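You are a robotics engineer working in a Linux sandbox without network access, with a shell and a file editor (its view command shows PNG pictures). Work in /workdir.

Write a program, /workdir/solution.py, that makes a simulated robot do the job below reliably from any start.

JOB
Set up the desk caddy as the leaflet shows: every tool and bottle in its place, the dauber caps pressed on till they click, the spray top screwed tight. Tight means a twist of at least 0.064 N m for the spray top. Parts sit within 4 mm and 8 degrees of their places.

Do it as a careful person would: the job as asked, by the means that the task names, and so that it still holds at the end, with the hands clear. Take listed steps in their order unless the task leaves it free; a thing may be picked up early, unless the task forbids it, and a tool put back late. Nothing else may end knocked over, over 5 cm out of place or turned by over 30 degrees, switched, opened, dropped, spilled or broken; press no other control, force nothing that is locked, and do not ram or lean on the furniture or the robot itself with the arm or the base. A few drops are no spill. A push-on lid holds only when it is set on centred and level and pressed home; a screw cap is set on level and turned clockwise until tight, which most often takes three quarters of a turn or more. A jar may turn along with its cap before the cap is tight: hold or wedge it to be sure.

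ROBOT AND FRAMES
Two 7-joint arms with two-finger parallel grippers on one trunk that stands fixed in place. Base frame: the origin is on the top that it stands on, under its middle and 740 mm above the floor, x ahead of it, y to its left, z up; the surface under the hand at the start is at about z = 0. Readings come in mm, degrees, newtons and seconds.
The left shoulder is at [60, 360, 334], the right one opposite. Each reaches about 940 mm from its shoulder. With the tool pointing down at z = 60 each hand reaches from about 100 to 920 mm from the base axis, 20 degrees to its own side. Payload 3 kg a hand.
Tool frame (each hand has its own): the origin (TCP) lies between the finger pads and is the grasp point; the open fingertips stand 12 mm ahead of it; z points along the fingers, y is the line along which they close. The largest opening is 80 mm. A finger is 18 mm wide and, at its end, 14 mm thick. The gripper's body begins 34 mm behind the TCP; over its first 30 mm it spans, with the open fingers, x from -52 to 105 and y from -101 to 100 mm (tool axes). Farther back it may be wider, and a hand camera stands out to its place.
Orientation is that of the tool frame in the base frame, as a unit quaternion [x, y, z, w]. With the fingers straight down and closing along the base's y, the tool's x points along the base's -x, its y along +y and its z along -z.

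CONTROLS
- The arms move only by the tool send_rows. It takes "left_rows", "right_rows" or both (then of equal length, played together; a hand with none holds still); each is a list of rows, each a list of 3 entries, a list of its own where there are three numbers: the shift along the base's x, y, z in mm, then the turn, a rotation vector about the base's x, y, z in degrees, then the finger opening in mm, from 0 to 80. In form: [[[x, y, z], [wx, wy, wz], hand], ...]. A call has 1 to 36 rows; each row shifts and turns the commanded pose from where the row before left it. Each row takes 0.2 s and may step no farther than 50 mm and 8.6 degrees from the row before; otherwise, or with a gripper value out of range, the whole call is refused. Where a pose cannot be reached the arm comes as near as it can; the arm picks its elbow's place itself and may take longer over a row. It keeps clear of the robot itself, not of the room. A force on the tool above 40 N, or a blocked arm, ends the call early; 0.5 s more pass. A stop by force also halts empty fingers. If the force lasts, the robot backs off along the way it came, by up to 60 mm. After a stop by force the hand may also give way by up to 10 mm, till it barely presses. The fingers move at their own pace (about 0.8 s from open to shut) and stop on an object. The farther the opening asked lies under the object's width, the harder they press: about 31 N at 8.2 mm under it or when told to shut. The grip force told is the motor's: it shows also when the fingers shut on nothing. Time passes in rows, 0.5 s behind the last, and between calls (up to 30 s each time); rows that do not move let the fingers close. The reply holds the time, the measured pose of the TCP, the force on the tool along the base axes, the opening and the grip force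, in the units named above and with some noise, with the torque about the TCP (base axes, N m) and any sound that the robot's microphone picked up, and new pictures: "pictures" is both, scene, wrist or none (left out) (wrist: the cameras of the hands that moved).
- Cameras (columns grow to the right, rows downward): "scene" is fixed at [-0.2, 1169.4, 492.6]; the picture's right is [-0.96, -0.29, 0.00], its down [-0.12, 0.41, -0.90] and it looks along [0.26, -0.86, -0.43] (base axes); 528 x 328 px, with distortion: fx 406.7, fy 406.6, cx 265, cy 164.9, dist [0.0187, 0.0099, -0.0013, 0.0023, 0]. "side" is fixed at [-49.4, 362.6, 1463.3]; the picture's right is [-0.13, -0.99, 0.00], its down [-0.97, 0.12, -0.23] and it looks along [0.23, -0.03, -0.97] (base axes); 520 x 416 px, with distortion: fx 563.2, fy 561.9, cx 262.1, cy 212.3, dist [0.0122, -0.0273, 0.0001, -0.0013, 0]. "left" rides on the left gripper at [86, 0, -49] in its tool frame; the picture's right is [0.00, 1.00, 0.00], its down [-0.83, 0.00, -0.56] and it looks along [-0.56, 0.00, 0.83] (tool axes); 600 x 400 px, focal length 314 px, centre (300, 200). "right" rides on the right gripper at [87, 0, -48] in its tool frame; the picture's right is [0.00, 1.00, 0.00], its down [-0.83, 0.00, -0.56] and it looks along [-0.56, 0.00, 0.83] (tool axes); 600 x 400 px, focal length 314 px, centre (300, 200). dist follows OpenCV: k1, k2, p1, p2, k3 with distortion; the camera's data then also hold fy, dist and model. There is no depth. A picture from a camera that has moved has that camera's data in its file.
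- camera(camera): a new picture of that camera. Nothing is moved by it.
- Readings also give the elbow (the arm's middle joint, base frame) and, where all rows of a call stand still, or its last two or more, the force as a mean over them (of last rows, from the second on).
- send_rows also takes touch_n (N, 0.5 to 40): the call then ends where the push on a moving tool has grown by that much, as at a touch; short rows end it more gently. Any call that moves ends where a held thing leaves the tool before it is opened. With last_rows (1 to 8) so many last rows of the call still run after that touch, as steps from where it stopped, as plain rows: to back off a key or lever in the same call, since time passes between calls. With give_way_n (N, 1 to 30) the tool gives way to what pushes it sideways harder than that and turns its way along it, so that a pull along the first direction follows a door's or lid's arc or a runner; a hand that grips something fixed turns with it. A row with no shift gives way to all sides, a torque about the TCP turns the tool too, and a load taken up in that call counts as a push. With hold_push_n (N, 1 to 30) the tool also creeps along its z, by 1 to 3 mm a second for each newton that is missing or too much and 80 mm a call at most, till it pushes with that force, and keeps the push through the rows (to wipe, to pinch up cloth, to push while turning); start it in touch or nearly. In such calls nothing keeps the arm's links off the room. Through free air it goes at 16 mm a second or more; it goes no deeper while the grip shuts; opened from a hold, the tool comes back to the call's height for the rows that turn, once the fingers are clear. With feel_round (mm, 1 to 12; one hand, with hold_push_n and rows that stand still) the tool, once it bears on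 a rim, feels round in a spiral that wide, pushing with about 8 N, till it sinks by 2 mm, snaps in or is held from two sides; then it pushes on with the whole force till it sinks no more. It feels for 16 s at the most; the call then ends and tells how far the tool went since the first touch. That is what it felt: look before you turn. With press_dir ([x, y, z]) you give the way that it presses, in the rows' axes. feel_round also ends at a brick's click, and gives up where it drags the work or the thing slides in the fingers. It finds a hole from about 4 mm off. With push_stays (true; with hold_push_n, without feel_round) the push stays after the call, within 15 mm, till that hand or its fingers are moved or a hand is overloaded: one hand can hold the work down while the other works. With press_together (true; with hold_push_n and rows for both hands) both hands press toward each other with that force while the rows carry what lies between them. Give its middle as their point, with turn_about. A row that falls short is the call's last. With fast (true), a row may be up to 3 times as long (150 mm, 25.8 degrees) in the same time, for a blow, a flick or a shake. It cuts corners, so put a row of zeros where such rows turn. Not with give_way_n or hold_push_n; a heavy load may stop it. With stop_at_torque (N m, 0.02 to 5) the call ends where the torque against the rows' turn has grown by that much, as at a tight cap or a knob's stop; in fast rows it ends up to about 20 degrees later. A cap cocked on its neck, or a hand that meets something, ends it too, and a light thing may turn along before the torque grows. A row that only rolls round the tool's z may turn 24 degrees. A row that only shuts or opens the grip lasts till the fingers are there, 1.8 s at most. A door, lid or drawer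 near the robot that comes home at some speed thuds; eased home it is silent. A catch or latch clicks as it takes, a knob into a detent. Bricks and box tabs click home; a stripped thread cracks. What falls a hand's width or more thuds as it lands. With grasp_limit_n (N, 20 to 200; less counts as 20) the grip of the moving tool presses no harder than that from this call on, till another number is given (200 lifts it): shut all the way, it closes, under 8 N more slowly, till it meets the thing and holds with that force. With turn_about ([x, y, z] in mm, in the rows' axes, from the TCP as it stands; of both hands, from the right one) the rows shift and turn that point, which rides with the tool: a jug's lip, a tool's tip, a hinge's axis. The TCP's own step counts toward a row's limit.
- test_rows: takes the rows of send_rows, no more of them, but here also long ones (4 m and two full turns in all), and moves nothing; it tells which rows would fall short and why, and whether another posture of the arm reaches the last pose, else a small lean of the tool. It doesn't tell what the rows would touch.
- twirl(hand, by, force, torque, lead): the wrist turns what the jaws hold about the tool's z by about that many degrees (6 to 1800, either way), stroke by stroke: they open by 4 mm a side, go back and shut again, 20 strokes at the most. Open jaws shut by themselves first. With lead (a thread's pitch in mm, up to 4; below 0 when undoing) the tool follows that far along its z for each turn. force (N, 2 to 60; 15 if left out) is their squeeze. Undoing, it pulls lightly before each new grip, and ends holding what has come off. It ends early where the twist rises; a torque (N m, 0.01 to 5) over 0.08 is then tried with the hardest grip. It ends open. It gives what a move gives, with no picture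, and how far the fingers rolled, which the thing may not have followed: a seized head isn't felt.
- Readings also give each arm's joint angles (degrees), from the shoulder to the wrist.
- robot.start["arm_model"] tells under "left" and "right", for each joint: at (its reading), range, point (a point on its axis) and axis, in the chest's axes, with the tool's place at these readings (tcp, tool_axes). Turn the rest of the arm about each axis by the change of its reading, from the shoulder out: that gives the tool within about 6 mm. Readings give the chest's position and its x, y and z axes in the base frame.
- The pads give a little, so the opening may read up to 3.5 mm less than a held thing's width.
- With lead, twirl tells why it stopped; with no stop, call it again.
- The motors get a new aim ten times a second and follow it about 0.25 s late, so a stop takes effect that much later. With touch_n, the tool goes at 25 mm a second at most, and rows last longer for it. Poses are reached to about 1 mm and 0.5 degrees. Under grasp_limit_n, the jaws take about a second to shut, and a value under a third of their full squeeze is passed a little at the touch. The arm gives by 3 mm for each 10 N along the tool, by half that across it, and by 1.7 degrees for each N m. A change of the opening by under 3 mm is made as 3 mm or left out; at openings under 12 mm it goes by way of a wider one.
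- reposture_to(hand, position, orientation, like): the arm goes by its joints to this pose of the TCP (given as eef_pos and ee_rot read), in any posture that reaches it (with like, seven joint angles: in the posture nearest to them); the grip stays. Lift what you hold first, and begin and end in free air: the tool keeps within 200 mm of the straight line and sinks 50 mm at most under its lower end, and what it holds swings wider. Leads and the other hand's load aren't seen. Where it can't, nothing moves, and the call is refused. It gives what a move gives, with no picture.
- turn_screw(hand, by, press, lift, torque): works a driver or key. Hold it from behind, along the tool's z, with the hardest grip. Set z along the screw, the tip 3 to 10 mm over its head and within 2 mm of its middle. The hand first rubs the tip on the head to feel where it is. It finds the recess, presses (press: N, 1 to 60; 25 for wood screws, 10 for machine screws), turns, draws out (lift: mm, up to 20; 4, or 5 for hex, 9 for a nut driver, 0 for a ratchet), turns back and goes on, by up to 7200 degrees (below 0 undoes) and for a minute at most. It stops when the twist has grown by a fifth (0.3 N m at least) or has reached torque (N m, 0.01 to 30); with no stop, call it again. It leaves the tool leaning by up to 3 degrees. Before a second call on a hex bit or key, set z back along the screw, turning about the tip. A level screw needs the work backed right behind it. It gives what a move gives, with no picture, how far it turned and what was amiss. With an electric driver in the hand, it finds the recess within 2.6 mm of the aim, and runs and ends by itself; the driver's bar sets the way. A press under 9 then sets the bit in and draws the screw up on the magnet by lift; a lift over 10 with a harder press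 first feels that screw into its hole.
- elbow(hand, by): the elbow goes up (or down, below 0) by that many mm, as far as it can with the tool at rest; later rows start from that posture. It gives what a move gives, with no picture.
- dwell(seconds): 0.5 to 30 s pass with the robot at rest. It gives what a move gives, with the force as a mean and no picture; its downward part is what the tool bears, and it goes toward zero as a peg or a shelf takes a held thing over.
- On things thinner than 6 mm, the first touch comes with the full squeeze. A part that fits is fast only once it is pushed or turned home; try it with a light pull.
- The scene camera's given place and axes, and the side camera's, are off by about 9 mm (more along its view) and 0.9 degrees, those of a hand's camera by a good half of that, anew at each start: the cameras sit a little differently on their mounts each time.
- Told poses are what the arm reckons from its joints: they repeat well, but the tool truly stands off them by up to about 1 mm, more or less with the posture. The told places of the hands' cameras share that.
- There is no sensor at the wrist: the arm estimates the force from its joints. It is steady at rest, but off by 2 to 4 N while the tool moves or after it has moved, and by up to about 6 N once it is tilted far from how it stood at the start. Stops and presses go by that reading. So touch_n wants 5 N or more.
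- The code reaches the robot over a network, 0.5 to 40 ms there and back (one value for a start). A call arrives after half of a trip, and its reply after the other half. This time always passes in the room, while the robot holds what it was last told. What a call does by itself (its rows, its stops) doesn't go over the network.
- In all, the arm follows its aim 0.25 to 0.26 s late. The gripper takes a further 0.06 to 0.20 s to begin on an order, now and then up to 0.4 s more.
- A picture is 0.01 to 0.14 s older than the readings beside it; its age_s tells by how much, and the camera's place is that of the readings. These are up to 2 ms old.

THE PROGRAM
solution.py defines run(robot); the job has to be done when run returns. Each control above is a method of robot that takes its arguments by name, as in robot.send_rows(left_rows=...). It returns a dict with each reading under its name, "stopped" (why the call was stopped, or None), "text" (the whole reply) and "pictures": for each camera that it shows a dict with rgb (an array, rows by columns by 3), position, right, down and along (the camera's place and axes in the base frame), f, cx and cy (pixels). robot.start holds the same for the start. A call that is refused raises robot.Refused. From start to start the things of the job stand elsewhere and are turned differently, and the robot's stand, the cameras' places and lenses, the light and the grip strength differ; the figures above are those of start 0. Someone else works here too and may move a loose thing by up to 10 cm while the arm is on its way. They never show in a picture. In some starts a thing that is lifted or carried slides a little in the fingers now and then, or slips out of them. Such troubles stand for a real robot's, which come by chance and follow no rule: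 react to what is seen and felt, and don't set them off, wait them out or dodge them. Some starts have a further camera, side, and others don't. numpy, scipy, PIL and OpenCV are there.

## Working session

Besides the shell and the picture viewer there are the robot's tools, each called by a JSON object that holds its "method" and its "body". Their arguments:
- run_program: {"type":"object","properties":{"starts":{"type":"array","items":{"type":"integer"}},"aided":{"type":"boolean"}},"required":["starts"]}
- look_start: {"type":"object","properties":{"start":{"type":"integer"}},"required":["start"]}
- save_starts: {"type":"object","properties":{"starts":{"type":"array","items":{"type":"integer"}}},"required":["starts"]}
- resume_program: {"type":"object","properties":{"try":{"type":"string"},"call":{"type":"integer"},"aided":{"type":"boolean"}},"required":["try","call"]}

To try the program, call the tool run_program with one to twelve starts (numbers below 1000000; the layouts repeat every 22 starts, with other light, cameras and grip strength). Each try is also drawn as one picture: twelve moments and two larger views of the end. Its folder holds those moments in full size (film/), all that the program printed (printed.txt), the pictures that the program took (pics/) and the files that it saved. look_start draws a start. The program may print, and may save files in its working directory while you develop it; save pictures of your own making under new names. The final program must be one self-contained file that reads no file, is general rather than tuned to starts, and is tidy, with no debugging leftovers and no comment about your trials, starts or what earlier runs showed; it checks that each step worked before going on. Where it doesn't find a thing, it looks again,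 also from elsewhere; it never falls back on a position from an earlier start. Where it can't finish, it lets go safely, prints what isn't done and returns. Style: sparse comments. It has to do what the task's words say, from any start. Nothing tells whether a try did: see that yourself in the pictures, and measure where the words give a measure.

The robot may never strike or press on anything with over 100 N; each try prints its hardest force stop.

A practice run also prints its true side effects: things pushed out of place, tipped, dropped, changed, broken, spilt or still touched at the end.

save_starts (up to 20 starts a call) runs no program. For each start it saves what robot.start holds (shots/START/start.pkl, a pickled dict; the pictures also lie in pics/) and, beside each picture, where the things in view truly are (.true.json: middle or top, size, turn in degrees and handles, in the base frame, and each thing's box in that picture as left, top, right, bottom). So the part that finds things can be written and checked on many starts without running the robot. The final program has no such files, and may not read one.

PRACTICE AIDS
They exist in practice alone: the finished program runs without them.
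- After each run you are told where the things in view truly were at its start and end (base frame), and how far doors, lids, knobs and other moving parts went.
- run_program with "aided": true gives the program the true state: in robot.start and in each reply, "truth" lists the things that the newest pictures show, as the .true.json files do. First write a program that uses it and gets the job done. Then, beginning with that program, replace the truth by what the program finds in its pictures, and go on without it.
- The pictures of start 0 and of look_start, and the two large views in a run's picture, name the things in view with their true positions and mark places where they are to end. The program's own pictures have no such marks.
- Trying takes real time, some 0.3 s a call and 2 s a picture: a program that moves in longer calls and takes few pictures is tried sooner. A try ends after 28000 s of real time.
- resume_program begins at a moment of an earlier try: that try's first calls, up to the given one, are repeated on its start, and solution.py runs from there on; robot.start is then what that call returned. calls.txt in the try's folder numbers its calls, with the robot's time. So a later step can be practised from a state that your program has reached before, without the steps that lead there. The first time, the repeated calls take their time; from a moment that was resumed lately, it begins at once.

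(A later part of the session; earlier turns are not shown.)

```bash
cd /workdir && cat src/80_job.py
```

```text
# ---------------------------------------------------------------- the job

PITCH, TIGHT, NOTCH = 3.0, 0.085, 15
PECKS = [(0, 0), (1.7, 0), (-1.7, 0), (0, 2), (0, -2), (3.4, 0), (-3.4, 0), (0, 4), (0, -4)]


class Job:
    def __init__(self, robot):
        readings = dict(robot.start)
        self.arms = [Arm(name, robot, readings) for name in HANDS]
        self.world = World([arm.chain.shoulder for arm in self.arms])
        self.planner = Planner(self.world, self.arms)
        self.pilot = Pilot(self.planner)
        self.lookout = Lookout(self.pilot)
        self.things = [self.world[name] for name in SEATS]

    def holder(self, thing):
        return next((arm for arm in self.arms if arm.held is thing), None)

    def done(self, thing):
        return thing.seated and not thing.doubted and (thing.fast or thing.kind not in ("cap", "spray top"))

    def reach(self, thing, pick):
        """Grips a thing after a close look at it; gives the height from which the hand came down."""
        arm, grip, planned = pick.arm, pick.grip, levelled(thing, thing.pose)
        hover = hover_over(thing, planned, grip)
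        station = self.pilot.travel(arm, pick.stations, hover, grip.opening)
        hold, view = station.tool.inv() @ planned, arm.look()
        found = self.lookout.spot(thing, [view], around(thing.centre, 120))
        if thing.kind in TOOLS and thing.sought:
            found, thing.sought = found or self.lookout.sight(thing, [view], FAINT), False
        if found and thing.kind == "cap":
            thing.pose = by_mouth(thing.pose, view)
        goal = levelled(thing, thing.pose) @ hold.inv()
        self.lookout.audit(view)
        off = norm(goal.p - station.tool.p)
        if not found or off > 6 or norm(rotvec(goal.R @ station.tool.R.T)) > 8 or not arm.can_glide(goal):
            thing.doubted = bool(not found or off > 12)
            raise Setback("it isn't where it was")
        if arm.feel((goal.raised(hover - 2), 5), (goal, 5)) and arm.pose.p[2] > goal.p[2] + 2:
            self.planner.barred.append((arm, station.tool))
            raise Bump(arm)
        try:
            arm.grasp(thing, hold, goal, grip)
        finally:
            thing.doubted = arm.held is not thing
        return hover

    def take(self, thing, pick):
        arm, hover = pick.arm, self.reach(thing, pick)
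        self.lookout.check_hold(arm, [arm.glide(arm.pose.raised(hover), mm=10, look=True)])

    def shove(self, thing, arm, stations, shift):
        """Pushes a thing along the desk with the shut fingertips."""
        station = self.pilot.travel(arm, stations, 40, 0)
        self.planner.barred.append((arm, station.tool))
        if not arm.can_glide(station.tool, station.tool.shifted(0.7 * shift)):
            raise NoWay(f"the {arm.name} hand can't push it that way")
        arm.set_fingers(0)
        if not arm.feel((station.tool, 5)):
            arm.feel((station.tool.shifted(shift), 4), force=10)
        moved, back = (arm.pose.p - station.tool.p) * (1, 1, 0), arm.pose.shifted(-6 * unit(shift))
        self.world.lose(thing, thing.centre + moved)
        arm.glide(back, back.raised(40), mm=10)
        if norm(moved) < 15:
            raise Setback("it won't slide")

    def hand_over(self, giver, taken, stations):
        thing, taker, opening = giver.held, self.planner.other(giver), taken.opening + 12
        self.pilot.travel(giver, stations[:1])
        self.pilot.travel(taker, stations[1:], opening=opening, alone=False)
        giver.glide(backed(stations[0].tool, -MEETING_GAP))

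        def seen_from(tool):
            return taker.glide(tool, look=True).without(*giver.screens(), edge=3)

        def aside(side):
            tools = (stations[1].tool @ Pose((0, 35 * side, 0), rz(roll * side)) for roll in (50, 25, 0))
            return next(filter(taker.can_glide, tools), stations[1].tool)

        try:
            views = [seen_from(aside(side)) for side in (-1, 1)]
            self.lookout.check_hold(giver, views)
            goal = thing.pose @ taken.pose
            if not hands_fit(giver.grip(), taken, 7) or not taker.can_glide(stations[1].tool, backed(goal, 45), goal):
                raise Setback("the hands can't meet")
            taker.glide(stations[1].tool)
            views.append(seen_from(backed(goal, 45)))
            goal = fit(thing.shape, thing.pose, views, (1, 1, 1, 0.5, 0.5, 0.5), slack=1.5)[0] @ taken.pose
            if taker.feel((goal, 5)):
                raise Setback("the other hand touched it too soon")
            taker.grasp(thing, taken.pose.inv(), goal, taken)
        except Setback:
            self.planner.barred.append((taker, stations[1].tool))
            taker.set_fingers(opening)
            taker.glide(stations[1].tool)
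            raise
        giver.let_go(giver.grip().opening + 10)
        giver.glide(stations[0].tool)
        taker.glide(backed(taker.pose, 50))

    def release(self, arm):
        """Lets go of what has been set down, and gives the view from above it."""
        thing, grip = arm.held, arm.grip()
        arm.ease()
        arm.let_go(grip.opening)
        return arm.glide(arm.pose.raised(hover_over(thing, thing.pose, grip)), mm=15, look=True)

    def put_down(self, arm, stations, pose):
        thing = arm.held
        self.pilot.travel(arm, stations, 40)
        self.lookout.check_hold(arm, [arm.look()])
        lows = [(arm.pose @ hold)(thing.shape.corners)[:, 2].min() for hold in (arm.hold, arm.slid or arm.hold)]
        arm.feel((arm.pose.raised(5 - min(lows)), 4), (arm.pose.raised(-max(lows) - 5), 1.5), force=6)
        view, near = self.release(arm), thing.centre
        # Back where it has lain before, it has no ways left but the barred ones.
        if any(alike(pose.p, pose.R, before) for before in thing.rests):
            self.planner.barred.clear()
        thing.rests.append(pose)
        thing.pose = pose.shifted((near - pose(thing.shape.centre)) * (1, 1, 0))
        if not self.lookout.spot(thing, [view], around(near, 40)):
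            self.world.lose(thing, near)

    def aim(self, arm, seat):
        """The tool's pose with the held thing in the seat, by a fresh look at both, and whether its own camera looked."""
        thing, place = arm.held, None
        plain = thing.kind not in (*TOOLS, "divider") and not arm.balks
        plain = plain and arm.sees(self.world.seat(thing, seat)(UP * seat.depth))
        for own in (True, False, True) if plain else (False, True):
            views = [arm.look()] if own else self.lookout.witness(arm)
            if views:
                self.lookout.check_hold(arm, views, over_seat=True)
                place = None if plain and arm.slid else self.lookout.sight_seat(thing, seat, views)
            if place:
                break
            plain = False
        else:
            self.world[seat.host].doubted = self.world["caddy"].doubted = True
            raise Setback(f"the {seat.host} doesn't look as it should")
        if thing.shape.order:
            R = min(place.R @ spins_of(thing), key=lambda R: norm(rotvec(R @ thing.pose.R.T)))
        else:
            R = aligned(thing.pose.R[:, 2], UP) @ thing.pose.R
        return Pose(place.p, R) @ arm.hold.inv(), own

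    def lower(self, arm, goal, depth):
        """Lowers the load gently past the rim and on till it stands; gives how far above its seat it ends."""
        legs = [(goal.raised(depth + up), mm) for up, mm in ((9, 4), (4, 2), (-4, 1))]
        if not arm.feel(*(leg for leg in legs if leg[0].p[2] < arm.pose.p[2] - 1), force=6):
            arm.feel(*[(goal.raised(4), 5)] * (depth > 14), (goal.raised(-5), 2))
        return arm.pose.p[2] - goal.p[2]

    def find_way_in(self, arm, goal, depth):
        """Lowers the load into its seat, feeling for the way where it meets a rim; tells whether it got there."""
        kind = arm.held.kind
        slack = 0.4 * depth if kind in TOOLS else 4 if kind == "spray top" else 3
        above, would_drag = self.lower(arm, goal, depth), kind in ("spray top", *TOOLS)
        for x, y in PECKS if would_drag else ():
            if slack < above < depth + 5:
                aside = goal.shifted(rz(heading(goal.R[:, 1]) - 90) @ (x, y, 0))
                arm.glide(arm.pose.at_height(goal.p[2] + depth + 5), aside.raised(depth + 5), mm=6)
                above = self.lower(arm, aside, depth)
        if not would_drag and slack < above < depth + 5:
            arm.send(arm.still(10), hold_push_n=10, press_dir=[0, 0, -1], feel_round=4)
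            arm.feel((arm.pose.at_height(goal.p[2] - 5), 3))
        return abs(arm.pose.p[2] - goal.p[2]) < slack

    def insert(self, arm, stations, seat):
        thing, depth = arm.held, seat.depth
        station = self.pilot.travel(arm, stations, depth + HOVER)
        for _ in range(3):
            goal, own = self.aim(arm, seat)
            if norm(goal.p - station.tool.p) > 10 or norm(rotvec(goal.R @ station.tool.R.T)) > 6:
                raise Setback("it has shifted in the fingers")
            above = goal.raised(depth + 12)
            if not own or (norm((above.p - arm.pose.p)[:2]) < 3 and norm(rotvec(goal.R @ arm.pose.R.T)) < 1.5):
                break
            arm.glide(above, mm=10)
        if not self.find_way_in(arm, goal, depth):
            arm.ease()
            arm.glide(arm.pose.at_height(max(arm.pose.p[2] + 10, goal.p[2] + depth + HOVER)), mm=10)
            raise Setback("it won't go in")
        if thing.kind == "spray top":
            return self.screw(arm)
        view = self.release(arm)
        thing.pose, thing.host, thing.fast = self.world.seat(thing, seat), self.world[seat.host], "snap" in arm.heard
        seen = thing.kind in TOOLS or self.lookout.sight(thing, [view], LIKELY)
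        thing.doubted = thing.kind == "cup" or arm.balks > 0 or not seen

    def put_back(self, arm):
        """Returns the divider, which can't be taken up from the bare desk, to its holder."""
        divider, stations = arm.held, []
        if self.world["holder"].pose is not None:
            pose, relief = self.world.seat(divider, HOLDER_SEAT), self.world.relief(divider)
            stations = self.planner.stations_for(arm, divider, pose, arm.grip(), relief, HOLDER_SEAT.depth + HOVER)
        if not stations:
            raise Setback("there is nowhere to put it")
        self.insert(arm, stations, HOLDER_SEAT)

    def press(self, cap):
        """Pushes a cap home with the shut fingertips."""
        top = cap.pose(UP * cap.shape.height)
        options = [(stations[0].cost + 3 * arm.parked, arm, stations) for arm in self.arms
                   if (stations := self.planner.press_points(arm, top))]
        if not options:
            raise Impasse("no hand gets at it")
        _, arm, stations = min(options, key=lambda option: option[0])
        station = self.pilot.travel(arm, stations, 10, 0)
        arm.set_fingers(0)
        arm.heard = ""
        arm.feel((station.tool.raised(-9), 2))
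        for _ in range(14):
            if "snap" not in arm.heard:
                arm.bear(32)
        cap.fast, proud = "snap" in arm.heard, arm.pose.p[2] > station.tool.p[2]
        arm.ease()
        arm.glide(station.tool.raised(10), mm=10)
        if not cap.fast:
            cap.doubted, cap.host = True, None if proud else cap.host
            raise Setback("it didn't click")

    def screw(self, arm):
        """Turns the top on its neck till it is tight, pushing on it so that the bottle stands fast."""
        top, start, width = arm.held, arm.pose, arm.width
        axis, twists, before = Pose(top.pose.p), top.twists, len(top.twists)
        arm.held, top.host = None, self.world[SEATS[top.name].host]
        relief = self.world.relief(top, top.host)

        def rolled(angle, notches):
            sunk = np.diff(np.minimum(7, PITCH * NOTCH / 360 * np.array([before, notches])))
            return (axis @ Pose(R=rz(angle)) @ axis.inv() @ start).raised(-sunk[0])

        def free(sense):
            chain = arm.chain
            for angle in range(NOTCH, 121, NOTCH):
                tool, wrist = rolled(sense * angle, 99), arm.posture[6] - sense * angle * chain.axis[6, 2]
                room = self.planner.room(tool.p[None], tool.R[None], 30, relief)[0]
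                if np.isinf(room) or not chain.low[6] + 2 < wrist < chain.high[6] - 2 or not arm.can_glide(tool):
                    return angle - NOTCH
            return 120

        def rise(count):
            """How far the last twists lie over the first ones, when the thread was loose."""
            return np.mean(twists[-count:]) - np.mean(twists[:40]) if len(twists) > 46 else 0.0

        fore = free(-1)
        back = min(free(1), 120 - fore) if fore < 120 else 0
        first, push = 0, 19
        while True:
            for _ in range(7):
                if arm.push < push - 4:
                    arm.bear(push + 4)
            for angle in range(first, -fore, -NOTCH):
                arm.bear(push, -NOTCH, turn_about=((axis.p - rolled(angle, 0).p) * (1, 1, 0)).tolist())
                twists.append(float(arm.reading("wrist_torque")[2]))
            top.fast = bool(rise(8) > 2.5 * TIGHT or (len(twists) > 62 and max(rise(16), rise(40) + 0.015) > TIGHT))
            if len(twists) > 55 and rise(8) < 0.11:
                push = min(push + 3, 28)
            arm.ease()
            arm.set_fingers(width + 8)
            if top.fast or len(twists) > before + 140 or fore + back == 0:
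                break
            first, again = back, rolled(back, len(twists))
            arm.glide(arm.pose.towards(again, 0.1))
            arm.glide(again)
            arm.set_fingers(0)
            if abs(arm.width - width) > 3:
                top.doubted = True
                raise Setback("it isn't on its neck")
        top.pose = self.world.seat(top).raised(-6)
        view = arm.glide(arm.pose.raised(40), mm=15, look=True)
        top.doubted = not self.lookout.sight(top, [view], LIKELY)
        if not top.fast:
            raise Impasse("it doesn't feel tight")

    def carry_on(self, arm, errand):
        """One step onward with what the hand holds."""
        grip = arm.grip()
        as_meant = norm(grip.pose(FINGER_OUTLINE) - arm.meant.pose(FINGER_OUTLINE)).max() < 4
        stations = errand.seatings(arm, grip) or (errand.seatings(arm, arm.meant) if as_meant else [])
        direct = stations[0].cost if stations and arm.balks < 3 else np.inf
        resting = errand.resting_cost(grip)
        aims = ["seat", "pass"] * bool(errand.seat) + ["rest"] * bool(np.isinf(resting))
        for cost, taken in islice(errand.passes(arm, grip, aims), 12) if direct > PASS_COST + 3 else ():
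            meeting = self.planner.meeting(arm, grip, taken, MEETING_GAP) if cost + 2 < min(direct, resting + 4) else None
            if meeting:
                return self.hand_over(arm, taken, meeting)
        rest = errand.rest(arm, grip) if resting + 3 < direct else None
        if rest:
            return self.put_down(arm, *rest)
        if stations:
            return self.insert(arm, stations, SEATS[arm.held.name])
        if arm.held.kind == "divider":
            return self.put_back(arm)
        raise Setback("there is nowhere to put it")

    def blocker(self, thing):
        """A loose thing that is in the way of taking this one."""
        loose = [other for other in self.things if other is not thing and other.pose is not None and other.host is None
                 and norm(other.centre - thing.centre) < 180]
        loose.sort(key=lambda other: norm(other.centre - thing.centre))
        for count in range(1, 4):
            for others in combinations(loose, count):
                if Errand(self.planner, thing, relief=self.world.relief(thing, *others)).reaching_cost(25) < 25:
                    return others[0]
        return None

    def step(self, thing, to_seat):
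        """Does the next thing that this one needs."""
        needed = (self.world["caddy"], self.world[SEATS[thing.name].host], thing)
        for other in self.world.things.values():
            if other.doubted or (other.pose is None and other in needed):
                return self.lookout.seek(other)
        if thing.seated and thing.kind == "cap":
            return self.press(thing)
        errand = Errand(self.planner, thing, self.world.seat(thing) if to_seat else None)
        arm = self.holder(thing)
        if arm:
            return self.carry_on(arm, errand)
        pick = errand.pick(relays=not thing.seated)
        if pick.arm and thing.seated:
            self.reach(thing, pick)
            return self.screw(pick.arm)
        if pick.arm:
            return self.take(thing, pick)
        if thing.seated:
            raise Impasse("no hand gets at it")
        blocker = self.blocker(thing)
        if blocker:
            return self.set_aside(blocker)
        pick = errand.pinch()
        if pick.arm:
            self.take(thing, pick)
            return self.abandon(thing)
        shove = errand.shove()
        if not shove:
            raise Impasse("no hand gets at it")
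        return self.shove(thing, *shove)

    def persist(self, thing, to_seat, finished):
        setbacks = 0
        for _ in range(40):
            if finished():
                return
            try:
                self.step(thing, to_seat)
            except Setback as setback:
                print(f"{thing.name}: {setback}")
                self.recover(setback)
                setbacks += 0.5 if isinstance(setback, NoWay) else 1
                if setbacks > 7 or isinstance(setback, Impasse):
                    break
        self.abandon(thing)

    def set_aside(self, thing):
        before = len(thing.rests)
        self.persist(thing, False, lambda: len(thing.rests) > before)

    def recover(self, setback):
        if isinstance(setback, Dropped):
            arm, thing = setback.arm, setback.arm.held
            self.world.lose(thing, arm.pose.p)
            arm.let_go(arm.opening + 20)
            arm.call("dwell", seconds=5)
        for thing in self.world.things.values() if isinstance(setback, Bump) else ():
            if thing.pose is not None and thing.host is None and thing.name != "leaflet" and not self.holder(thing):
                thing.doubted |= thing.name == "caddy" or bool(norm(thing.centre - setback.place) < 80 + thing.shape.reach)
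        for arm in self.arms:
            arm.balks += not isinstance(setback, NoWay)
            if not arm.held and not arm.parked and arm.pose.p[2] < 120:
                with suppress(Setback):
                    if arm.opening == 0 and arm.width > 1:
                        arm.set_fingers(arm.width + 10)
                    arm.glide(arm.pose.raised(20), mm=10)

    def abandon(self, thing):
        """Sets down what can't be brought to its seat."""
        for _ in range(4):
            try:
                if arm := self.holder(thing):
                    self.carry_on(arm, Errand(self.planner, thing))
            except Setback as setback:
                self.recover(setback)
        if arm := self.holder(thing):
            with suppress(Setback):
                arm.feel((arm.pose.at_height(10), 5))
                self.release(arm)
            arm.held = None
            self.world.lose(thing, arm.pose.p)

    def clear_ways(self, first):
        """Moves aside what would be harder to reach once the things before it, from this one on, stand in the caddy."""
        start = self.things.index(first)
        for k, thing in list(enumerate(self.things))[start + 1:]:
            if thing.pose is not None and not thing.seated:
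                now = Errand(self.planner, thing)
                later = Errand(self.planner, thing, relief=self.world.relief(thing, as_seated=self.things[start:k]))
                cost = later.reaching_cost(16)
                if cost > 16 and (min(now.reaching_cost(), now.pinch().cost) + 3 < cost
                                  or (start and np.isinf(cost) and self.blocker(thing))):
                    self.set_aside(thing)

    def get_bearings(self):
        for scatter in (0, 40, 60):
            try:
                return self.lookout.take_stock(scatter)
            except Setback as setback:
                print(f"Looking round: {setback}")
        raise Impasse("the desk can't be made out")

    def work(self):
        self.get_bearings()
        for goes in (2, 1, 1):
            for thing, _ in product(self.things, range(goes)):
                host = self.world[SEATS[thing.name].host]
                if not self.done(thing) and (host.seated or host.name == "caddy"):
                    if thing in self.things[:2]:
                        self.clear_ways(thing)
                    self.planner.barred.clear()
                    self.persist(thing, True, lambda: self.done(thing))
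            self.lookout.inspect()
            if all(map(self.done, self.things)):
                break

    def withdraw(self):
        for arm in self.arms:
            with suppress(Setback):
                self.pilot.park(arm)


def run(robot):
    job = Job(robot)
    try:
        job.work()
    except Setback as setback:
        print(f"Stopped: {setback}")
    job.withdraw()
    left = [thing.name for thing in job.things if not job.done(thing)]
    print("Not done: " + ", ".join(left) if left else "The caddy is set up.")
```

```bash
cd /workdir && cat src/60_plan.py
```

```text
# ---------------------------------------------------------------- planning

Pick = namedtuple("Pick", "cost arm grip stations")

TOOLS = (*CUP_HOLES, "ruler", "creaser")
# heights at which a thing may be gripped, the best first, and headings of the hand
HOLDS = {
    **{name: ((55, 63, 48), (0,)) for name in DAUBERS},
    "spritz bottle": ((51, 57, 80, 75, 42), (0,)), "mister": ((66, 76, 54), (0,)), "scrubber": ((46, 39), (0,)),
    "dome brush": ((38, 32), (0,)), "cap": ((14, 9.5), (0,)), "spray top": ((13.5, 8), (0,)),
    "cup": ((62, 52), (*range(-60, 61, 20), *range(120, 241, 20))), "divider": ((68, 56), (0,)),
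    "glue pen": ((88, 94, 102, 108, 60, 45, 37), (0,)), "detail brush": ((88, 94, 102, 60, 45, 37), (0,)),
    "mop brush": ((88, 94, 104, 116, 70, 50, 37), (0,)), "ruler": ((80, 60, 120, 134, 42, 24), (90, 270, 0, 180)),
    "creaser": ((80, 60, 100, 106, 42, 24), (90, 270, 0, 180)),
}
# how far from upright a thing rights itself when it is let go
RIGHTING = {"spray top": 28, "cap": 28}
# the dome is a ball that squirts out unless the pads have this, its middle, well between them
BELLY = UP * 31
REST_COST, LAY_COST, PASS_COST, PINCH_COST, FAR_COST, CRAMPED_COST = 12.0, 34.0, 9.0, 15.0, 2.0, 30.0
MEETING_GAP, HOVER, APPROACH = 120, 24, 60
BARE = Relief(np.zeros(GRID_SIZE, np.float32))


def make_grip(shape, pose, cost):
    """The grip with the tool at this pose in the thing's frame, or None if the hand doesn't fit round it there."""
    points = pose.inv()(shape.points[::3])
    x, y, z = abs(points[:, 0]), abs(points[:, 1]), points[:, 2]
    pads = (x < 9) & (z > -6) & (z < 12)
    if not pads.any() or within(PALM, points[z < -30], 3).any():
        return None
    width = 2 * y[pads].max()
    touched = shape.points[::3][pads & (2 * y > width - 1.2)]
    if np.ptp(touched[:, 2]) < 4 or (2 * y[(x < 11) & (z < 0)] > width + 2).any():
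        return None
    return grip_at(shape, pose, width, cost)


@cache
def grips_of(kind):
    shape, (heights, spins) = SHAPES[kind], HOLDS[kind]
    shifts = [(0, 0, 0), (0, 4, 1), (0, 8, 3)]
    if shape.height < 40:
        shifts += [(aside, back, price + 4) for _, back, price in shifts for aside in (-5, 5)]
    grips = []
    for (rank, height), spin, lean in product(enumerate(heights), spins, np.arange(-90, 91, 7.5)):
        for aside, back, price in shifts + [(0, 11, 8)] * int(abs(lean) == 90):
            pose = Pose(UP * height, tool_axes(spin, lean)).nudged((aside, 0, -back, 0, 0, 0))
            price += rank / 3 + abs(lean) / (60 if kind in TOOLS else 18) + 1.5 * bool(lean % 15) + (spin % 90 > 0)
            if kind == "dome brush":
                price += 1.5 * np.maximum(0, abs(pose.inv()(BELLY)) - (5, 0, 7)).sum()
            grips.append(make_grip(shape, pose, price))
    grips = sorted(filter(None, grips), key=lambda grip: grip.cost)
    return grips + [grip._replace(pose=CAP_OVER @ grip.pose) for grip in grips if kind == "cap" and grip.pose.R[2, 2] > -0.9]


def spins_of(thing):
    """The turns about its own axis that leave a thing as it was."""
    return rz(np.arange(0, 360, 15.0 if thing.shape.order == 0 else 180.0 if thing.kind == "divider" else 360.0))


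def levelled(thing, pose):
    """The same pose, with a round thing spun so that its x lies level."""
    if thing.shape.order or not 20 < pose.tilt() < 160:
        return pose
    return Pose(pose.p, rz(heading(pose.R[:, 2]) + 90) @ rx(pose.tilt()))


def hover_over(thing, pose, grip):
    """How far the hand has to rise from a grip for its fingertips to be above the thing."""
    return float(np.clip(pose(thing.shape.corners)[:, 2].max() + 20 - pose(grip.pose.p)[2], 20, 60))


def alike(p, R, tool):
    return (norm(p - tool.p) < 20) & ((R * tool.R).sum((-1, -2)) > 2.86)


def ball_gaps(a, b, mine, theirs):
    gaps = norm(a[:, mine, None] - b[:, None, theirs]) - BALL_RADII[mine, None] - BALL_RADII[theirs]
    return gaps.min((1, 2))


def own_gap(balls, relief):
    """The gap between an arm's links and its own base or what stands on the desk."""
    gap = ball_gaps(balls, balls, BALL_LINKS >= 5, BALL_LINKS <= 2) - 12
    for size, margin in ((BALL_RADII < 50, 54), (BALL_RADII >= 50, 66)):
        k = size & (BALL_LINKS >= 4) & ~IN_HAND
        gap = np.minimum(gap, (balls[:, k, 2] - 0.9 * BALL_RADII[k] - relief.height(balls[:, k], margin)).min(1))
    return gap


def hands_fit(one, other, room=14):
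    """Whether two hands can have these grips at once, and come and go."""
    wrists = norm(backed(one.pose, 220).p - backed(other.pose, 220).p)
    if one.pose.R[:, 2] @ other.pose.R[:, 2] < -0.75 or wrists < 300 + 2 * room:
        return False
    for a, b in ((one, other), (other, one)):
        cloud = (a.pose.inv() @ b.pose)(np.vstack([PALM_CLOUD, finger_cloud(b.opening)])[::2])
        if within(np.vstack([PALM, finger_boxes(a.opening)]), cloud, room).any():
            return False
    return True


class Planner:
    def __init__(self, world, arms):
        self.world, self.arms = world, arms
        self.barred = []

    def other(self, arm):
        return next(other for other in self.arms if other is not arm)

    def free_arms(self):
        return [arm for arm in self.arms if not arm.held]

    def room(self, p, R, opening, relief):
        """The price of the narrowest gap between the hand at each pose and what stands around."""
        cost, k = np.full(len(p), np.inf), np.flatnonzero(R[:, 2, 2] < 0.1)
        axes, origin = R.transpose(0, 2, 1).astype(np.float32), p[:, None].astype(np.float32)
        for margin, price in ((2, 8), (4, 3), (8, 1), (14, 0)):
            for cloud, side, above in ((finger_cloud(opening), margin, 0.3 + margin / 20), (PALM_CLOUD, margin + 4, margin + 2)):
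                points = cloud @ axes[k] + origin[k]
                k = k[(points[..., 2] - relief.height(points, side) > above).all(1)]
            cost[k] = price
        return cost

    def gap_between(self, arm, balls, beside, hands_meet=False):
        """The gap to the other arm in this posture."""
        theirs, every = self.other(arm).chain.balls(beside[None]), BALL_LINKS >= 0
        return np.minimum(ball_gaps(balls, theirs, (BALL_LINKS >= 1) & ~IN_HAND, every),
                          ball_gaps(balls, theirs, IN_HAND, ~IN_HAND if hands_meet else every))

    def crowding(self, arm, balls, beside, hands_meet=False):
        gap = self.gap_between(arm, balls, beside, hands_meet)
        return np.where(gap > 18, np.maximum(0, 65 - gap) / 8 + 8 * (gap < 42), np.inf)

    def strain(self, arm, q, relief, beside=None, hands_meet=False):
        """The price of each posture for being near a joint's end, the room or the other arm, parked if not beside it."""
        other, balls = self.other(arm), arm.chain.balls(q)
        slack, gap = arm.chain.slack(q), own_gap(balls, relief)
        cost = self.crowding(arm, balls, other.berth.posture if beside is None else beside, hands_meet)
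        k = np.flatnonzero((cost > FAR_COST) & (beside is None))
        cost[k] = np.minimum(cost[k], FAR_COST + self.crowding(arm, balls[k], other.far_berth.posture))
        cost += np.maximum(0, 20 - slack) / 6 + np.maximum(0, 40 - gap) / 12 + np.maximum(0, 15 - gap) / 2
        cost += abs(q[:, 2]) / 150 + np.maximum(0, abs(q[:, 4]) - 100) / 20
        return np.where((slack > 2) & (gap > 5), cost, np.inf)

    def stations(self, arm, p, R, opening, relief, rise, cost=0.0, beside=None, approach=0):
        """Those of the tool's poses that the arm can take and rise from, by their index, the best first.

        approach: how much higher yet it should get."""
        cost = cost + self.room(p, R, opening, relief)
        for barred_arm, tool in self.barred:
            cost[(barred_arm is arm) & alike(p, R, tool)] = np.inf
        k = np.flatnonzero(np.isfinite(cost) & (norm(p - 150 * R[:, :, 2] - arm.chain.shoulder) < 830))
        if not len(k):
            return {}
        q, ok = arm.chain.postures(p[k], R[k])
        k, q = np.repeat(k, ok.sum(1)), q[ok]
        if not len(k):
            return {}
        high, ok = arm.chain.solve(q, p[k] + rise * UP, R[k], 5)
        strain = np.maximum(*(self.strain(arm, v, relief, beside) for v in (q, high))) + np.where(ok, 0, np.inf)
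        if approach:
            high, ok = arm.chain.solve(high, p[k] + (rise + approach) * UP, R[k], 5)
            strain = np.maximum(strain, np.minimum(self.strain(arm, high, relief, beside) + 99 * ~ok, CRAMPED_COST))
        best = {}
        for i in np.argsort(cost[k] + strain):
            if np.isfinite(strain[i]):
                best.setdefault(k[i], Station(cost[k[i]] + strain[i], Pose(p[k[i]], R[k[i]]), q[i], strain[i]))
        return best

    def stations_for(self, arm, thing, pose, grip, relief, rise, level=False, approach=0):
        R = pose.R @ spins_of(thing)
        p, R = pose.p + R @ grip.pose.p, R @ grip.pose.R
        cost = np.where(abs(R[:, 2, 1]) > 0.3, np.inf, 6 * abs(R[:, 2, 1])) if level else 0.0
        return list(self.stations(arm, p, R, grip.opening, relief, rise, cost, approach=approach).values())

    def viewpoints(self, arm, target, distances, taken=(), alone=True):
        """Stations from which the hand's camera looks at a point, unlike the views already taken.

        distances: the best and the farthest. If the arm isn't alone, it looks past the other from the side."""
        other, u = self.other(arm), DICE.uniform(-1, 1, (500, 5))
        R = tool_axes(180 * u[:, 0], 28 + 60 * u[:, 1])
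        aside = u[:, 2:4] ** 3 * (0.25, 0.4)
        ray = np.einsum("nij,nj->ni", R @ EYE.R, unit(np.c_[aside, np.ones(len(u))]))
        far = np.interp(u[:, 4] ** 2, (0, 1), distances)
        eye, slant = target - far[:, None] * ray, np.degrees(np.arccos(-ray[:, 2]))
        cost = abs(slant - (0 if alone else 50)) / 25 + (far - distances[0]) / 60 + 4 * norm(aside)
        for view in taken:
            before = unit(target - view.pose.p)
            cost += 6 * np.exp(-(norm(ray - before) / 0.55) ** 2)
            cost += 0 if alone else 4 * np.exp(-(np.cross(ray, before)[:, 2] / 0.25) ** 2)
        relief = self.world.relief(other.held)
        cost += 6 * relief.hides(np.tile(target + 15 * UP, (len(u), 1)), eye)
        if not alone:
            offsets = other.chain.balls(other.posture[None])[0] - target
            along = np.clip(-ray @ offsets.T, 0, far[:, None])
            gap = (norm(offsets + along[..., None] * ray[:, None]) - BALL_RADII).min(1)
            cost += np.where(gap > 0, np.maximum(0, 40 - gap) / 10, np.inf)
        relief, beside = Relief(relief.widened[0] + 25), None if alone else other.posture
        return list(self.stations(arm, eye - R @ EYE.p, R, 80, relief, 10, cost, beside).values())

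    def press_points(self, arm, top):
        """Stations with the shut fingertips on a point."""
        yaw, lean = (v.ravel() for v in np.meshgrid(np.arange(0, 360, 15.0), (0.0, 15.0, -15.0, 30.0, -30.0)))
        R = tool_axes(yaw, lean)
        p = top - np.einsum("nij,nj->ni", R, np.c_[-9 * np.sign(lean), 0 * lean, 12 + 0 * lean])
        return list(self.stations(arm, p + 3 * UP, R, 0, self.world.relief(), 20, abs(lean) / 4).values())

    def push_points(self, arm, thing, shift):
        """Stations with the shut fingertips behind a thing, from which they can push it along by this shift."""
        way, points = unit(shift), thing.pose(thing.shape.points[::5])
        points = points[np.argsort(-points[:, 2])]
        ups = 2.5, min(14, np.ptp(points[:, 2]) / 2)
        spin, lean, up = (v.ravel() for v in np.meshgrid(np.arange(0, 360, 30.0), np.arange(-45, 46, 7.5), ups))
        R = tool_axes(heading(way) + spin, lean)
        fingers, p = finger_cloud(0) @ R.transpose(0, 2, 1), thing.centre - 8 * R[:, :, 2]
        p[:, 2] = points[-1, 2] + up - fingers[..., 2].min(1)
        fingers += p[:, None]
        rear = np.interp(3 - fingers[..., 2], -points[:, 2], np.minimum.accumulate(points @ way), left=np.inf)
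        p -= way * ((fingers @ way - rear).max(1, keepdims=True) + 6)
        others, cost = self.world.relief(thing), abs(lean) / 15 + 2.0 * (spin % 90 > 0) + up / 10
        cost += np.max([self.room(p + share * shift, R, 0, others) for share in (0.25, 0.5, 0.75)], 0)
        ends = self.stations(arm, p + shift, R, 0, others, 40, cost)
        cost = np.array([ends[k].cost if k in ends else np.inf for k in range(len(p))])
        return list(self.stations(arm, p, R, 0, self.world.relief(), 40, cost).values())

    def meeting(self, giver, grip, taken, back):
        """Stations in the air for a hand-over, each that far back along its fingers, or None."""
        taker, relief = self.other(giver), self.world.relief(giver.held)
        a, b = grip.pose.R[:, 2], taken.pose.R[:, 2]
        own = np.c_[unit(np.cross(a + b, a - b)), unit(b - a), unit(a + b)]
        u = DICE.uniform(-1, 1, (240, 6))
        R = rz(90 * (giver.side - 1) + 50 * u[:, 0]) @ ry(60 * u[:, 1]) @ rx(25 * u[:, 2]) @ DOWN @ own.T
        p = (430, 0, 290) + (90, 130, 90) * u[:, 3:] - R @ (grip.pose.p + taken.pose.p) / 2
        load = giver.held.shape.points[::60] @ R.transpose(0, 2, 1) + p[:, None]
        cost = np.where((load[..., 2] > relief.height(load, 24) + 50).all(1), u[:, 5], np.inf)
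        ends = []
        for arm, tool in ((giver, grip.pose), (taker, taken.pose)):
            ends.append(self.stations(arm, p + R @ tool.p, R @ tool.R, 80, relief, 10, cost))
            cost = np.where(np.isin(np.arange(len(p)), list(ends[0])), 0, np.inf)
        for k in sorted(ends[1], key=lambda k: ends[0][k].cost + ends[1][k].cost)[:20]:
            pair = []
            for arm, mine, theirs in ((giver, ends[0][k], ends[1][k]), (taker, ends[1][k], ends[0][k])):
                tool = backed(mine.tool, back)
                q, ok = arm.chain.posture_near(mine.posture, tool)
                strain = self.strain(arm, np.vstack([mine.posture, q]), relief, theirs.posture, True).max()
                if ok and strain < 4 and not any(x is arm and norm(t.p - tool.p) < 8 for x, t in self.barred):
                    pair.append(Station(0.0, tool, q, 0.0))
            if len(pair) == 2:
                return pair
        return None


class Errand:
    """The ways of bringing one thing to its seat: straight, from hand to hand, or with a rest on the desk.

    Without a seat, the thing only goes to a free spot."""

    def __init__(self, planner, thing, seat=None, relief=None):
        self.planner, self.thing, self.seat = planner, thing, seat
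        self.relief = relief or planner.world.relief(thing)
        self.grips = grips_of(thing.kind)
        self.known = {}

    def recall(self, key, work):
            self.known[key] = work()

    def seatings(self, arm, grip):
        kind, upright = self.thing.kind, -grip.pose.R[2, 2]
        askew = (kind == "spray top" and (upright < 0.98 or norm(grip.pose.p[:2]) > 3)) or (kind == "cap" and upright < 0.77)
        if not self.seat or askew:
            return []
        rise = SEATS[self.thing.name].depth + HOVER
        return self.recall((arm.name, grip), lambda: self.planner.stations_for(
            arm, self.thing, self.seat, grip, self.relief, rise, approach=APPROACH * (kind in TOOLS)))

    def seating_cost(self, arm, grip):
        stations = self.seatings(arm, grip)
        if not stations:
            return np.inf
        balked = any(other is arm and norm(tool.p - stations[0].tool.p) < 50 for other, tool in self.planner.barred)
        return stations[0].cost + 15 * (balked and self.thing.kind in TOOLS)

    def takers(self, arm, aim):
        """The grips that this arm can take the thing over with, to "seat", "pass" or "rest" it, with their cost."""
        def priced():
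            grips = [grip for grip in self.grips if grip.cost < 3.6 and abs(grip.pose.R[2, 2]) < 0.1]
            if aim == "rest":
                costs = [self.resting_cost(grip) for grip in grips]
            elif aim == "pass":
                costs = [self.passing_cost(arm, grip, ["seat"]) for grip in grips]
            else:
                grips = [grip for grip in self.grips if grip.cost < 5.5]
                costs = [self.seating_cost(arm, grip) for grip in grips]
            pairs = [(grip.cost + cost, grip) for grip, cost in zip(grips, costs) if np.isfinite(cost)]
            return sorted(pairs, key=lambda pair: pair[0])[:60]

        return self.recall((arm.name, aim), priced)

    def passes(self, arm, grip, aims):
        """Grips for the other hand to take the thing over with, the best first."""
        for aim in aims if self.thing.kind in TOOLS else ():
            for (cost, taker), spin in product(self.takers(self.planner.other(arm), aim), spins_of(self.thing)[::3]):
                turned = taker._replace(pose=Pose(R=spin) @ taker.pose)
                if hands_fit(grip, turned):
                    yield cost + PASS_COST, turned

    def passing_cost(self, arm, grip, aims=("seat", "pass")):
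        return next(self.passes(arm, grip, aims), (np.inf,))[0]

    def rest_poses(self):
        """Poses over the origin in which the thing may be put down, with their cost and the pose that it ends in."""
        shape, slant = self.thing.shape, RIGHTING.get(self.thing.kind, 0)
        poses = [(REST_COST if tilt == 0 else LAY_COST, shape.resting(tilt), shape.resting(tilt)) for tilt in shape.rests]
        poses += [(REST_COST + tilt / 10, shape.resting(tilt), shape.resting(0)) for tilt in (slant / 2, slant) if slant]
        poses += [(LAY_COST + 2, shape.resting(105), shape.resting(90))] * (self.thing.kind == "cap")
        poses += [(cost + 3, pose.raised(15), end) for cost, pose, end in poses if self.thing.kind in TOOLS]
        return [] if self.thing.kind == "divider" else sorted(poses, key=lambda pose: pose[0])

    def rest_choices(self, grip):
        choices = []
        for cost, pose, end in self.rest_poses():
            R = pose.R @ spins_of(self.thing)
            p, R = pose.p + R @ grip.pose.p, R @ grip.pose.R
            room = self.planner.room(p, R, grip.opening, BARE) + np.where(abs(R[:, 2, 1]) > 0.3, np.inf, 0)
            if np.isfinite(room).any():
                choices.append((cost + room.min(), pose, end))
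        return sorted(choices, key=lambda choice: choice[0])

    def resting_cost(self, grip):
        return min((choice[0] for choice in self.rest_choices(grip)), default=np.inf) + 4 * len(self.thing.rests)

    def freedom(self):
        """How far each cell of the desk is from the nearest other thing."""
        return cv2.distanceTransform((self.relief.widened[0] == 0).astype(np.uint8), cv2.DIST_L2, 3) * CELL

    def free_spots(self):
        """Places on the desk with room around them, the best first."""
        spots = np.mgrid[160:560:20, -600:800:20, 0:1].reshape(3, -1).T.astype(float)
        room = self.freedom()[cells(spots)] - self.thing.shape.reach
        way = norm(spots - self.thing.centre * (1, 1, 0)) + norm(spots - self.planner.world["caddy"].pose.p)
        cost = np.where(room > 20, np.maximum(0, 110 - room) / 10 + way / 300 + (spots[:, 1] > 700), np.inf)
        while np.isfinite(cost).any():
            spot = spots[cost.argmin()]
            yield spot
            cost[norm(spots - spot) < 70] = np.inf

    def rest(self, arm, grip):
        """Stations for putting the thing down so that it can go on from there, with its pose then, or None."""
        options = []
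        for (_, pose, end), spot in product(self.rest_choices(grip)[:2], islice(self.free_spots(), 10)):
            for yaw in (0,) if pose.tilt() < 1 and not self.thing.shape.order else range(0, 360, 45):
                at = flat_pose(*spot, yaw)
                stations = self.planner.stations_for(arm, self.thing, at @ pose, grip, self.relief, 40, True)
                if stations:
                    options.append((stations[0].cost + len(options) / 6, stations, at @ end))
            if len(options) > 30:
                break
        best = np.inf, None
        for cost, stations, end in sorted(options, key=lambda option: option[0])[:12]:
            if cost + 2 < best[0]:
                cost += min(self.pick(end, end.tilt() > 20).cost, 200) if self.seat else 0
                best = min(best, (cost, (stations, end)), key=lambda option: option[0])
        return best[1]

    def pick_stations(self, arm, pose, grip):
        if self.thing.kind == "dome brush" and pose.tilt() > 20 and norm(grip.pose.p - BELLY) > 3:
            return []
        return self.planner.stations_for(arm, self.thing, pose, grip, self.relief, hover_over(self.thing, pose, grip), True)

    def pick(self, supposed=None, relays=True):
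        """The arm, the grip and the stations with which the best whole way begins, from its pose or a supposed one."""
        pose = levelled(self.thing, supposed or self.thing.pose)
        best, options = Pick(np.inf, None, None, []), []
        for grip, arm in product(self.grips, self.planner.arms if supposed else self.planner.free_arms()):
            cost = grip.cost + 0.7 * arm.parked
            stations = self.pick_stations(arm, pose, grip) if cost < best.cost - 1 else None
            if stations:
                options.append(Pick(cost + stations[0].cost, arm, grip, stations))
                onward = self.seating_cost(arm, grip) if self.seat else self.resting_cost(grip) - REST_COST
                best = min(best, options[-1]._replace(cost=options[-1].cost + onward), key=lambda pick: pick.cost)
        for option in sorted(options, key=lambda pick: pick.cost)[:60] if relays and self.seat else ():
            if option.cost + PASS_COST + 3 < best.cost:
                onward = min(self.resting_cost(option.grip), self.passing_cost(option.arm, option.grip))
                best = min(best, option._replace(cost=option.cost + onward), key=lambda pick: pick.cost)
        return best

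    def reaching_cost(self, enough=np.inf):
        """The cost of the best grip on the thing where it is, or of the first that is good enough."""
        pose, best = levelled(self.thing, self.thing.pose), np.inf
        for grip, arm in product(self.grips, self.planner.arms):
            if best >= enough and grip.cost < best:
                best = min([best, *(grip.cost + station.cost for station in self.pick_stations(arm, pose, grip)[:1])])
        return best

    def pinches(self, u):
        """A pose of the tool round the thing for each row of numbers, as low as the hand gets there, and its cost."""
        thing, R = self.thing, tool_axes(180 * u[:, 0], 60 * u[:, 1]) @ rx(12 * u[:, 2] ** 3)
        p = thing.centre + 14 * u[:, 3:4] * unit(R[:, :, 0] * (1, 1, 0))
        hand = np.vstack([PALM_CLOUD, finger_cloud(46)]) @ R.transpose(0, 2, 1).astype("f") + p[:, None].astype("f")
        p[:, 2] += np.maximum(0, (self.relief.height(hand, 6) - hand[..., 2]).max(1) + 4.1) + 4 * u[:, 4] ** 4
        x, y, z = np.moveaxis((thing.pose(thing.shape.points[::6]) - p[:, None]) @ R, -1, 0)
        p += R[:, :, 1] * (y.max(1) + y.min(1))[:, None] / 2
        between, on_pad = np.mean((abs(x) < 9) & (z < 11), axis=1), np.minimum(9 - abs(x), 12 - z)
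        bite = np.min([np.where(out > out.max(1, keepdims=True) - 1.5, on_pad, -9).max(1) for out in (y, -y)], 0)
        endwise = abs(R[:, :, 1] @ thing.pose.R[:, 2])
        cost = np.maximum(0, 0.5 - between) * 30 + np.maximum(0, 4.5 - bite) * (2 + 3 * endwise)
        return p, R, np.where(between > 0.08, PINCH_COST + cost + 6 * abs(np.sin(2 * np.arccos(endwise))), np.inf)

    def pinch(self):
        """A loose grip from any side, enough to lift a small thing out of a corner."""
        best, leads = Pick(np.inf, None, None, []), {}
        for spread in np.geomspace(0.5, 0.02, 36) if self.thing.shape.height < 40 else ():
            u = DICE.uniform(-1, 1, (800, 5))
            for k, (_, middle) in enumerate(sorted(leads.values(), key=lambda lead: lead[0])[:4]):
                u[k::5] = np.clip(middle + spread * u[k::5], -1, 1)
            p, R, cost = self.pinches(u)
            cost[cost > best.cost + 20 * spread] = np.inf
            for arm in self.planner.free_arms():
                for k, station in self.planner.stations(arm, p, R, 46, self.relief, 30, cost).items():
                    sector = arm, round(4 * u[k, 0])
                    if station.cost < leads.get(sector, (np.inf,))[0]:
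                        leads[sector] = station.cost, u[k]
                    if station.cost < best.cost:
                        best = Pick(station.cost, arm, Grip(self.thing.pose.inv() @ station.tool, 25, 46, 0.0, 14), [station])
            if best.cost < PINCH_COST + 3:
                break
        return best

    def shove(self):
        """An arm, its stations and the shift that push the thing to where a hand gets at it, or None."""
        thing, free, options = self.thing, self.freedom(), []
        points = thing.pose(thing.shape.points[::10])
        for way, length in product(rz(np.arange(0, 360, 15.0))[:, :, 0], (40, 80, 120)):
            swept = points + way * np.linspace(8, length + 15, 12)[:, None, None]
            if (swept[..., 2] > self.relief.height(swept) - 1.5).all():
                rolls = norm(np.cross(way, thing.pose.R[:, 2])) * (thing.pose.tilt() > 20 and not thing.shape.order)
                options.append((4 * rolls + length / 40 - min(free[cells(swept[-1])].min(), 60) / 15, length * way))
        for (_, shift), arm in product(sorted(options, key=lambda option: option[0]), self.planner.free_arms()):
            stations = self.planner.push_points(arm, thing, shift)
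            if stations and self.pick(thing.pose.shifted(shift - 7 * unit(shift))).arm:
                return arm, stations, shift
        return None
```

```bash
cd /workdir && cat dev/st.py dev/sv.py dev/t_path.py | head -150; grep -n "" runs/053_start604/trace.txt | sed -n '/6[5-9][0-9]/p' | head -5; wc -l runs/053_start604/trace.txt
```

```text
from v import *
class _R:
    class Refused(Exception): pass
    def test_rows(s,**k): return {'text':''}
_LC={}
def rundir(n): return sorted(glob.glob('/workdir/runs/'+n+'*'))[-1]
def logof(n):
    if n not in _LC:
        import glob as _g
        _LC[n]=pickle.loads(b''.join(open(p,'rb').read() for p in sorted(_g.glob(rundir(n)+'/log*.part'))+_g.glob(rundir(n)+'/log.pkl')))
    return _LC[n]
def state(n,i,after=False):
    """job with readings after call i and the world as before it (or before the next call)"""
    L=logof(n);r=_R();r.start=L[0];j=Job(r);rd=j.arms[0].readings
    for x in L[:i+1]: rd.update({k:v for k,v in x.items() if k!='pictures'})
    w=L[min(i+after,len(L)-1)]['world'];W=j.world;W.wall=w['wall'];P=lambda a:a and Pose(*a)
    for name,(p,h,f) in w['things'].items(): W[name].pose,W[name].host,W[name].fast=P(p),h and W[h],f
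    W.clutter=np.kron(L[0]['clutter'],np.ones((5,5),np.float32));W.bulk=np.kron(L[0]['bulk'],np.ones((5,5)))>0
    for a in j.arms:
        e,t,h,hold,tk,a.opening=w['arms'][a.name];a.camera.error,a.camera.tables=P(e),(list(t) if isinstance(t,list) else [np.array(L[40]['world']['arms'][a.name][1])]*6)
        a.held,a.hold,a.taken=h and W[h],P(hold),tk and tuple(map(P,tk))
        if a.held: a.held.pose=a.pose@a.hold
    j.arm=j.view=None
    for a in j.arms:
        p=(L[i].get('pictures') or {}).get(a.name)
        if p: j.arm,j.view=a,a.view({'pictures':{a.name:{**p,'rgb':cv2.imdecode(p['rgb'],1)}}})
    j.rec=L[i];return j
def picidx(n): return [i for i,r in enumerate(logof(n)) if i and set(r.get('pictures') or ())&set(HANDS)]
def views_of(n,lo,hi):
    out=[]
    for i in picidx(n):
        if lo<=i<=hi:
            j=state(n,i,True);out.append(j.view.without(*j.lookout.backdrop(j.arm),edge=1))
    return out
"""sv.py cols scale[/box] run:i[-j][:names] ...  draws the model's outlines (after the call's processing)"""
import sys; sys.path.insert(0,'/workdir/dev')
from st import *
ims=[];lab=[];sc,_,box=sys.argv[2].partition('/');sc=float(sc)
for a in sys.argv[3:]:
    n,i,*rest=a.split(':');lo,_,hi=i.partition('-')
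    for i in [i for i in picidx(n) if int(lo)<=i<=int(hi or lo)]:
        j=state(n,i,True);W=j.world;v=j.view;held=[x.held for x in j.arms];mid=None
        im=cv2.resize(v.rgb[...,::-1],None,fx=sc,fy=sc,interpolation=cv2.INTER_CUBIC)
        for t in W.things.values():
            if t.pose is None or t.name=='leaflet' or (rest and not any(t.name.startswith(x) for x in rest[0].split(','))): continue
            if rest and t.name.startswith(rest[0].split(',')[0]): mid=(v.project(t.centre)[0]+.5)*sc
            P=outline(t.shape,t.pose,v,W.relief(*held,t,clutter=False).hides if t not in held else None)[0]
            for u in ((v.project(P)[0]+.5)*sc).astype(int):
                if u.min()>=0: im[u[1]:u[1]+1+(sc>2.4),u[0]:u[0]+1+(sc>2.4)]=(0,0,255) if t in held else (0,255,255)
        if box:
            mid=np.clip(mid if mid is not None else (0,0),0,im.shape[1::-1]);im=cv2.getRectSubPix(im,(int(box),)*2,(int(mid[0])+.5,int(mid[1])+.5))[::-1,::-1]
        ims.append(np.ascontiguousarray(im));lab.append(f'{n[-3:]}:{i}{j.arm.name[0]}')
mosaic(ims,'/workdir/view/a.png',int(sys.argv[1]),1,lab)
from st import *
n,lo,hi=sys.argv[1],int(sys.argv[2]),int(sys.argv[3]);L=logof(n)
for i,r in enumerate(L):
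    if i and r.get('stopped') and 'touch' not in r['stopped']: print('stop',i,r['stopped'][:100])
for i in range(lo,hi):
    r=L[i];c,k=r['call']
    if c=='test_rows' or 'refused' in r: continue
    h=k.get('hand') or ('left' if 'left_rows' in k else 'right')
    print(i,c,h,len(k.get(h+'_rows',[])),np.round(r[h+'_eef_pos']),np.round(r[h+'_joint angles']),np.round(r[h+'_contact_force']),r['stopped'],r.get('heard',''))
203:364 t650   sight mister [0.7 0.2 0. ] 0.0 0.78
204:366 t652   feel False left [-0.   0.1  0.4] F[-1. -1.  1.]
205:368 t655   hold [-0.  -0.5  0.1] [ 0.2 -0.  -0.1] like 0.83 own w 21.6  
206:368 t655 insert mister right s76 b-15 y-255 c0.0
207:370 t660   travel right [214. 215. 130.] c0.1 q[53, 23, 20, 127, 2, 19, -35]
1545 runs/053_start604/trace.txt
```

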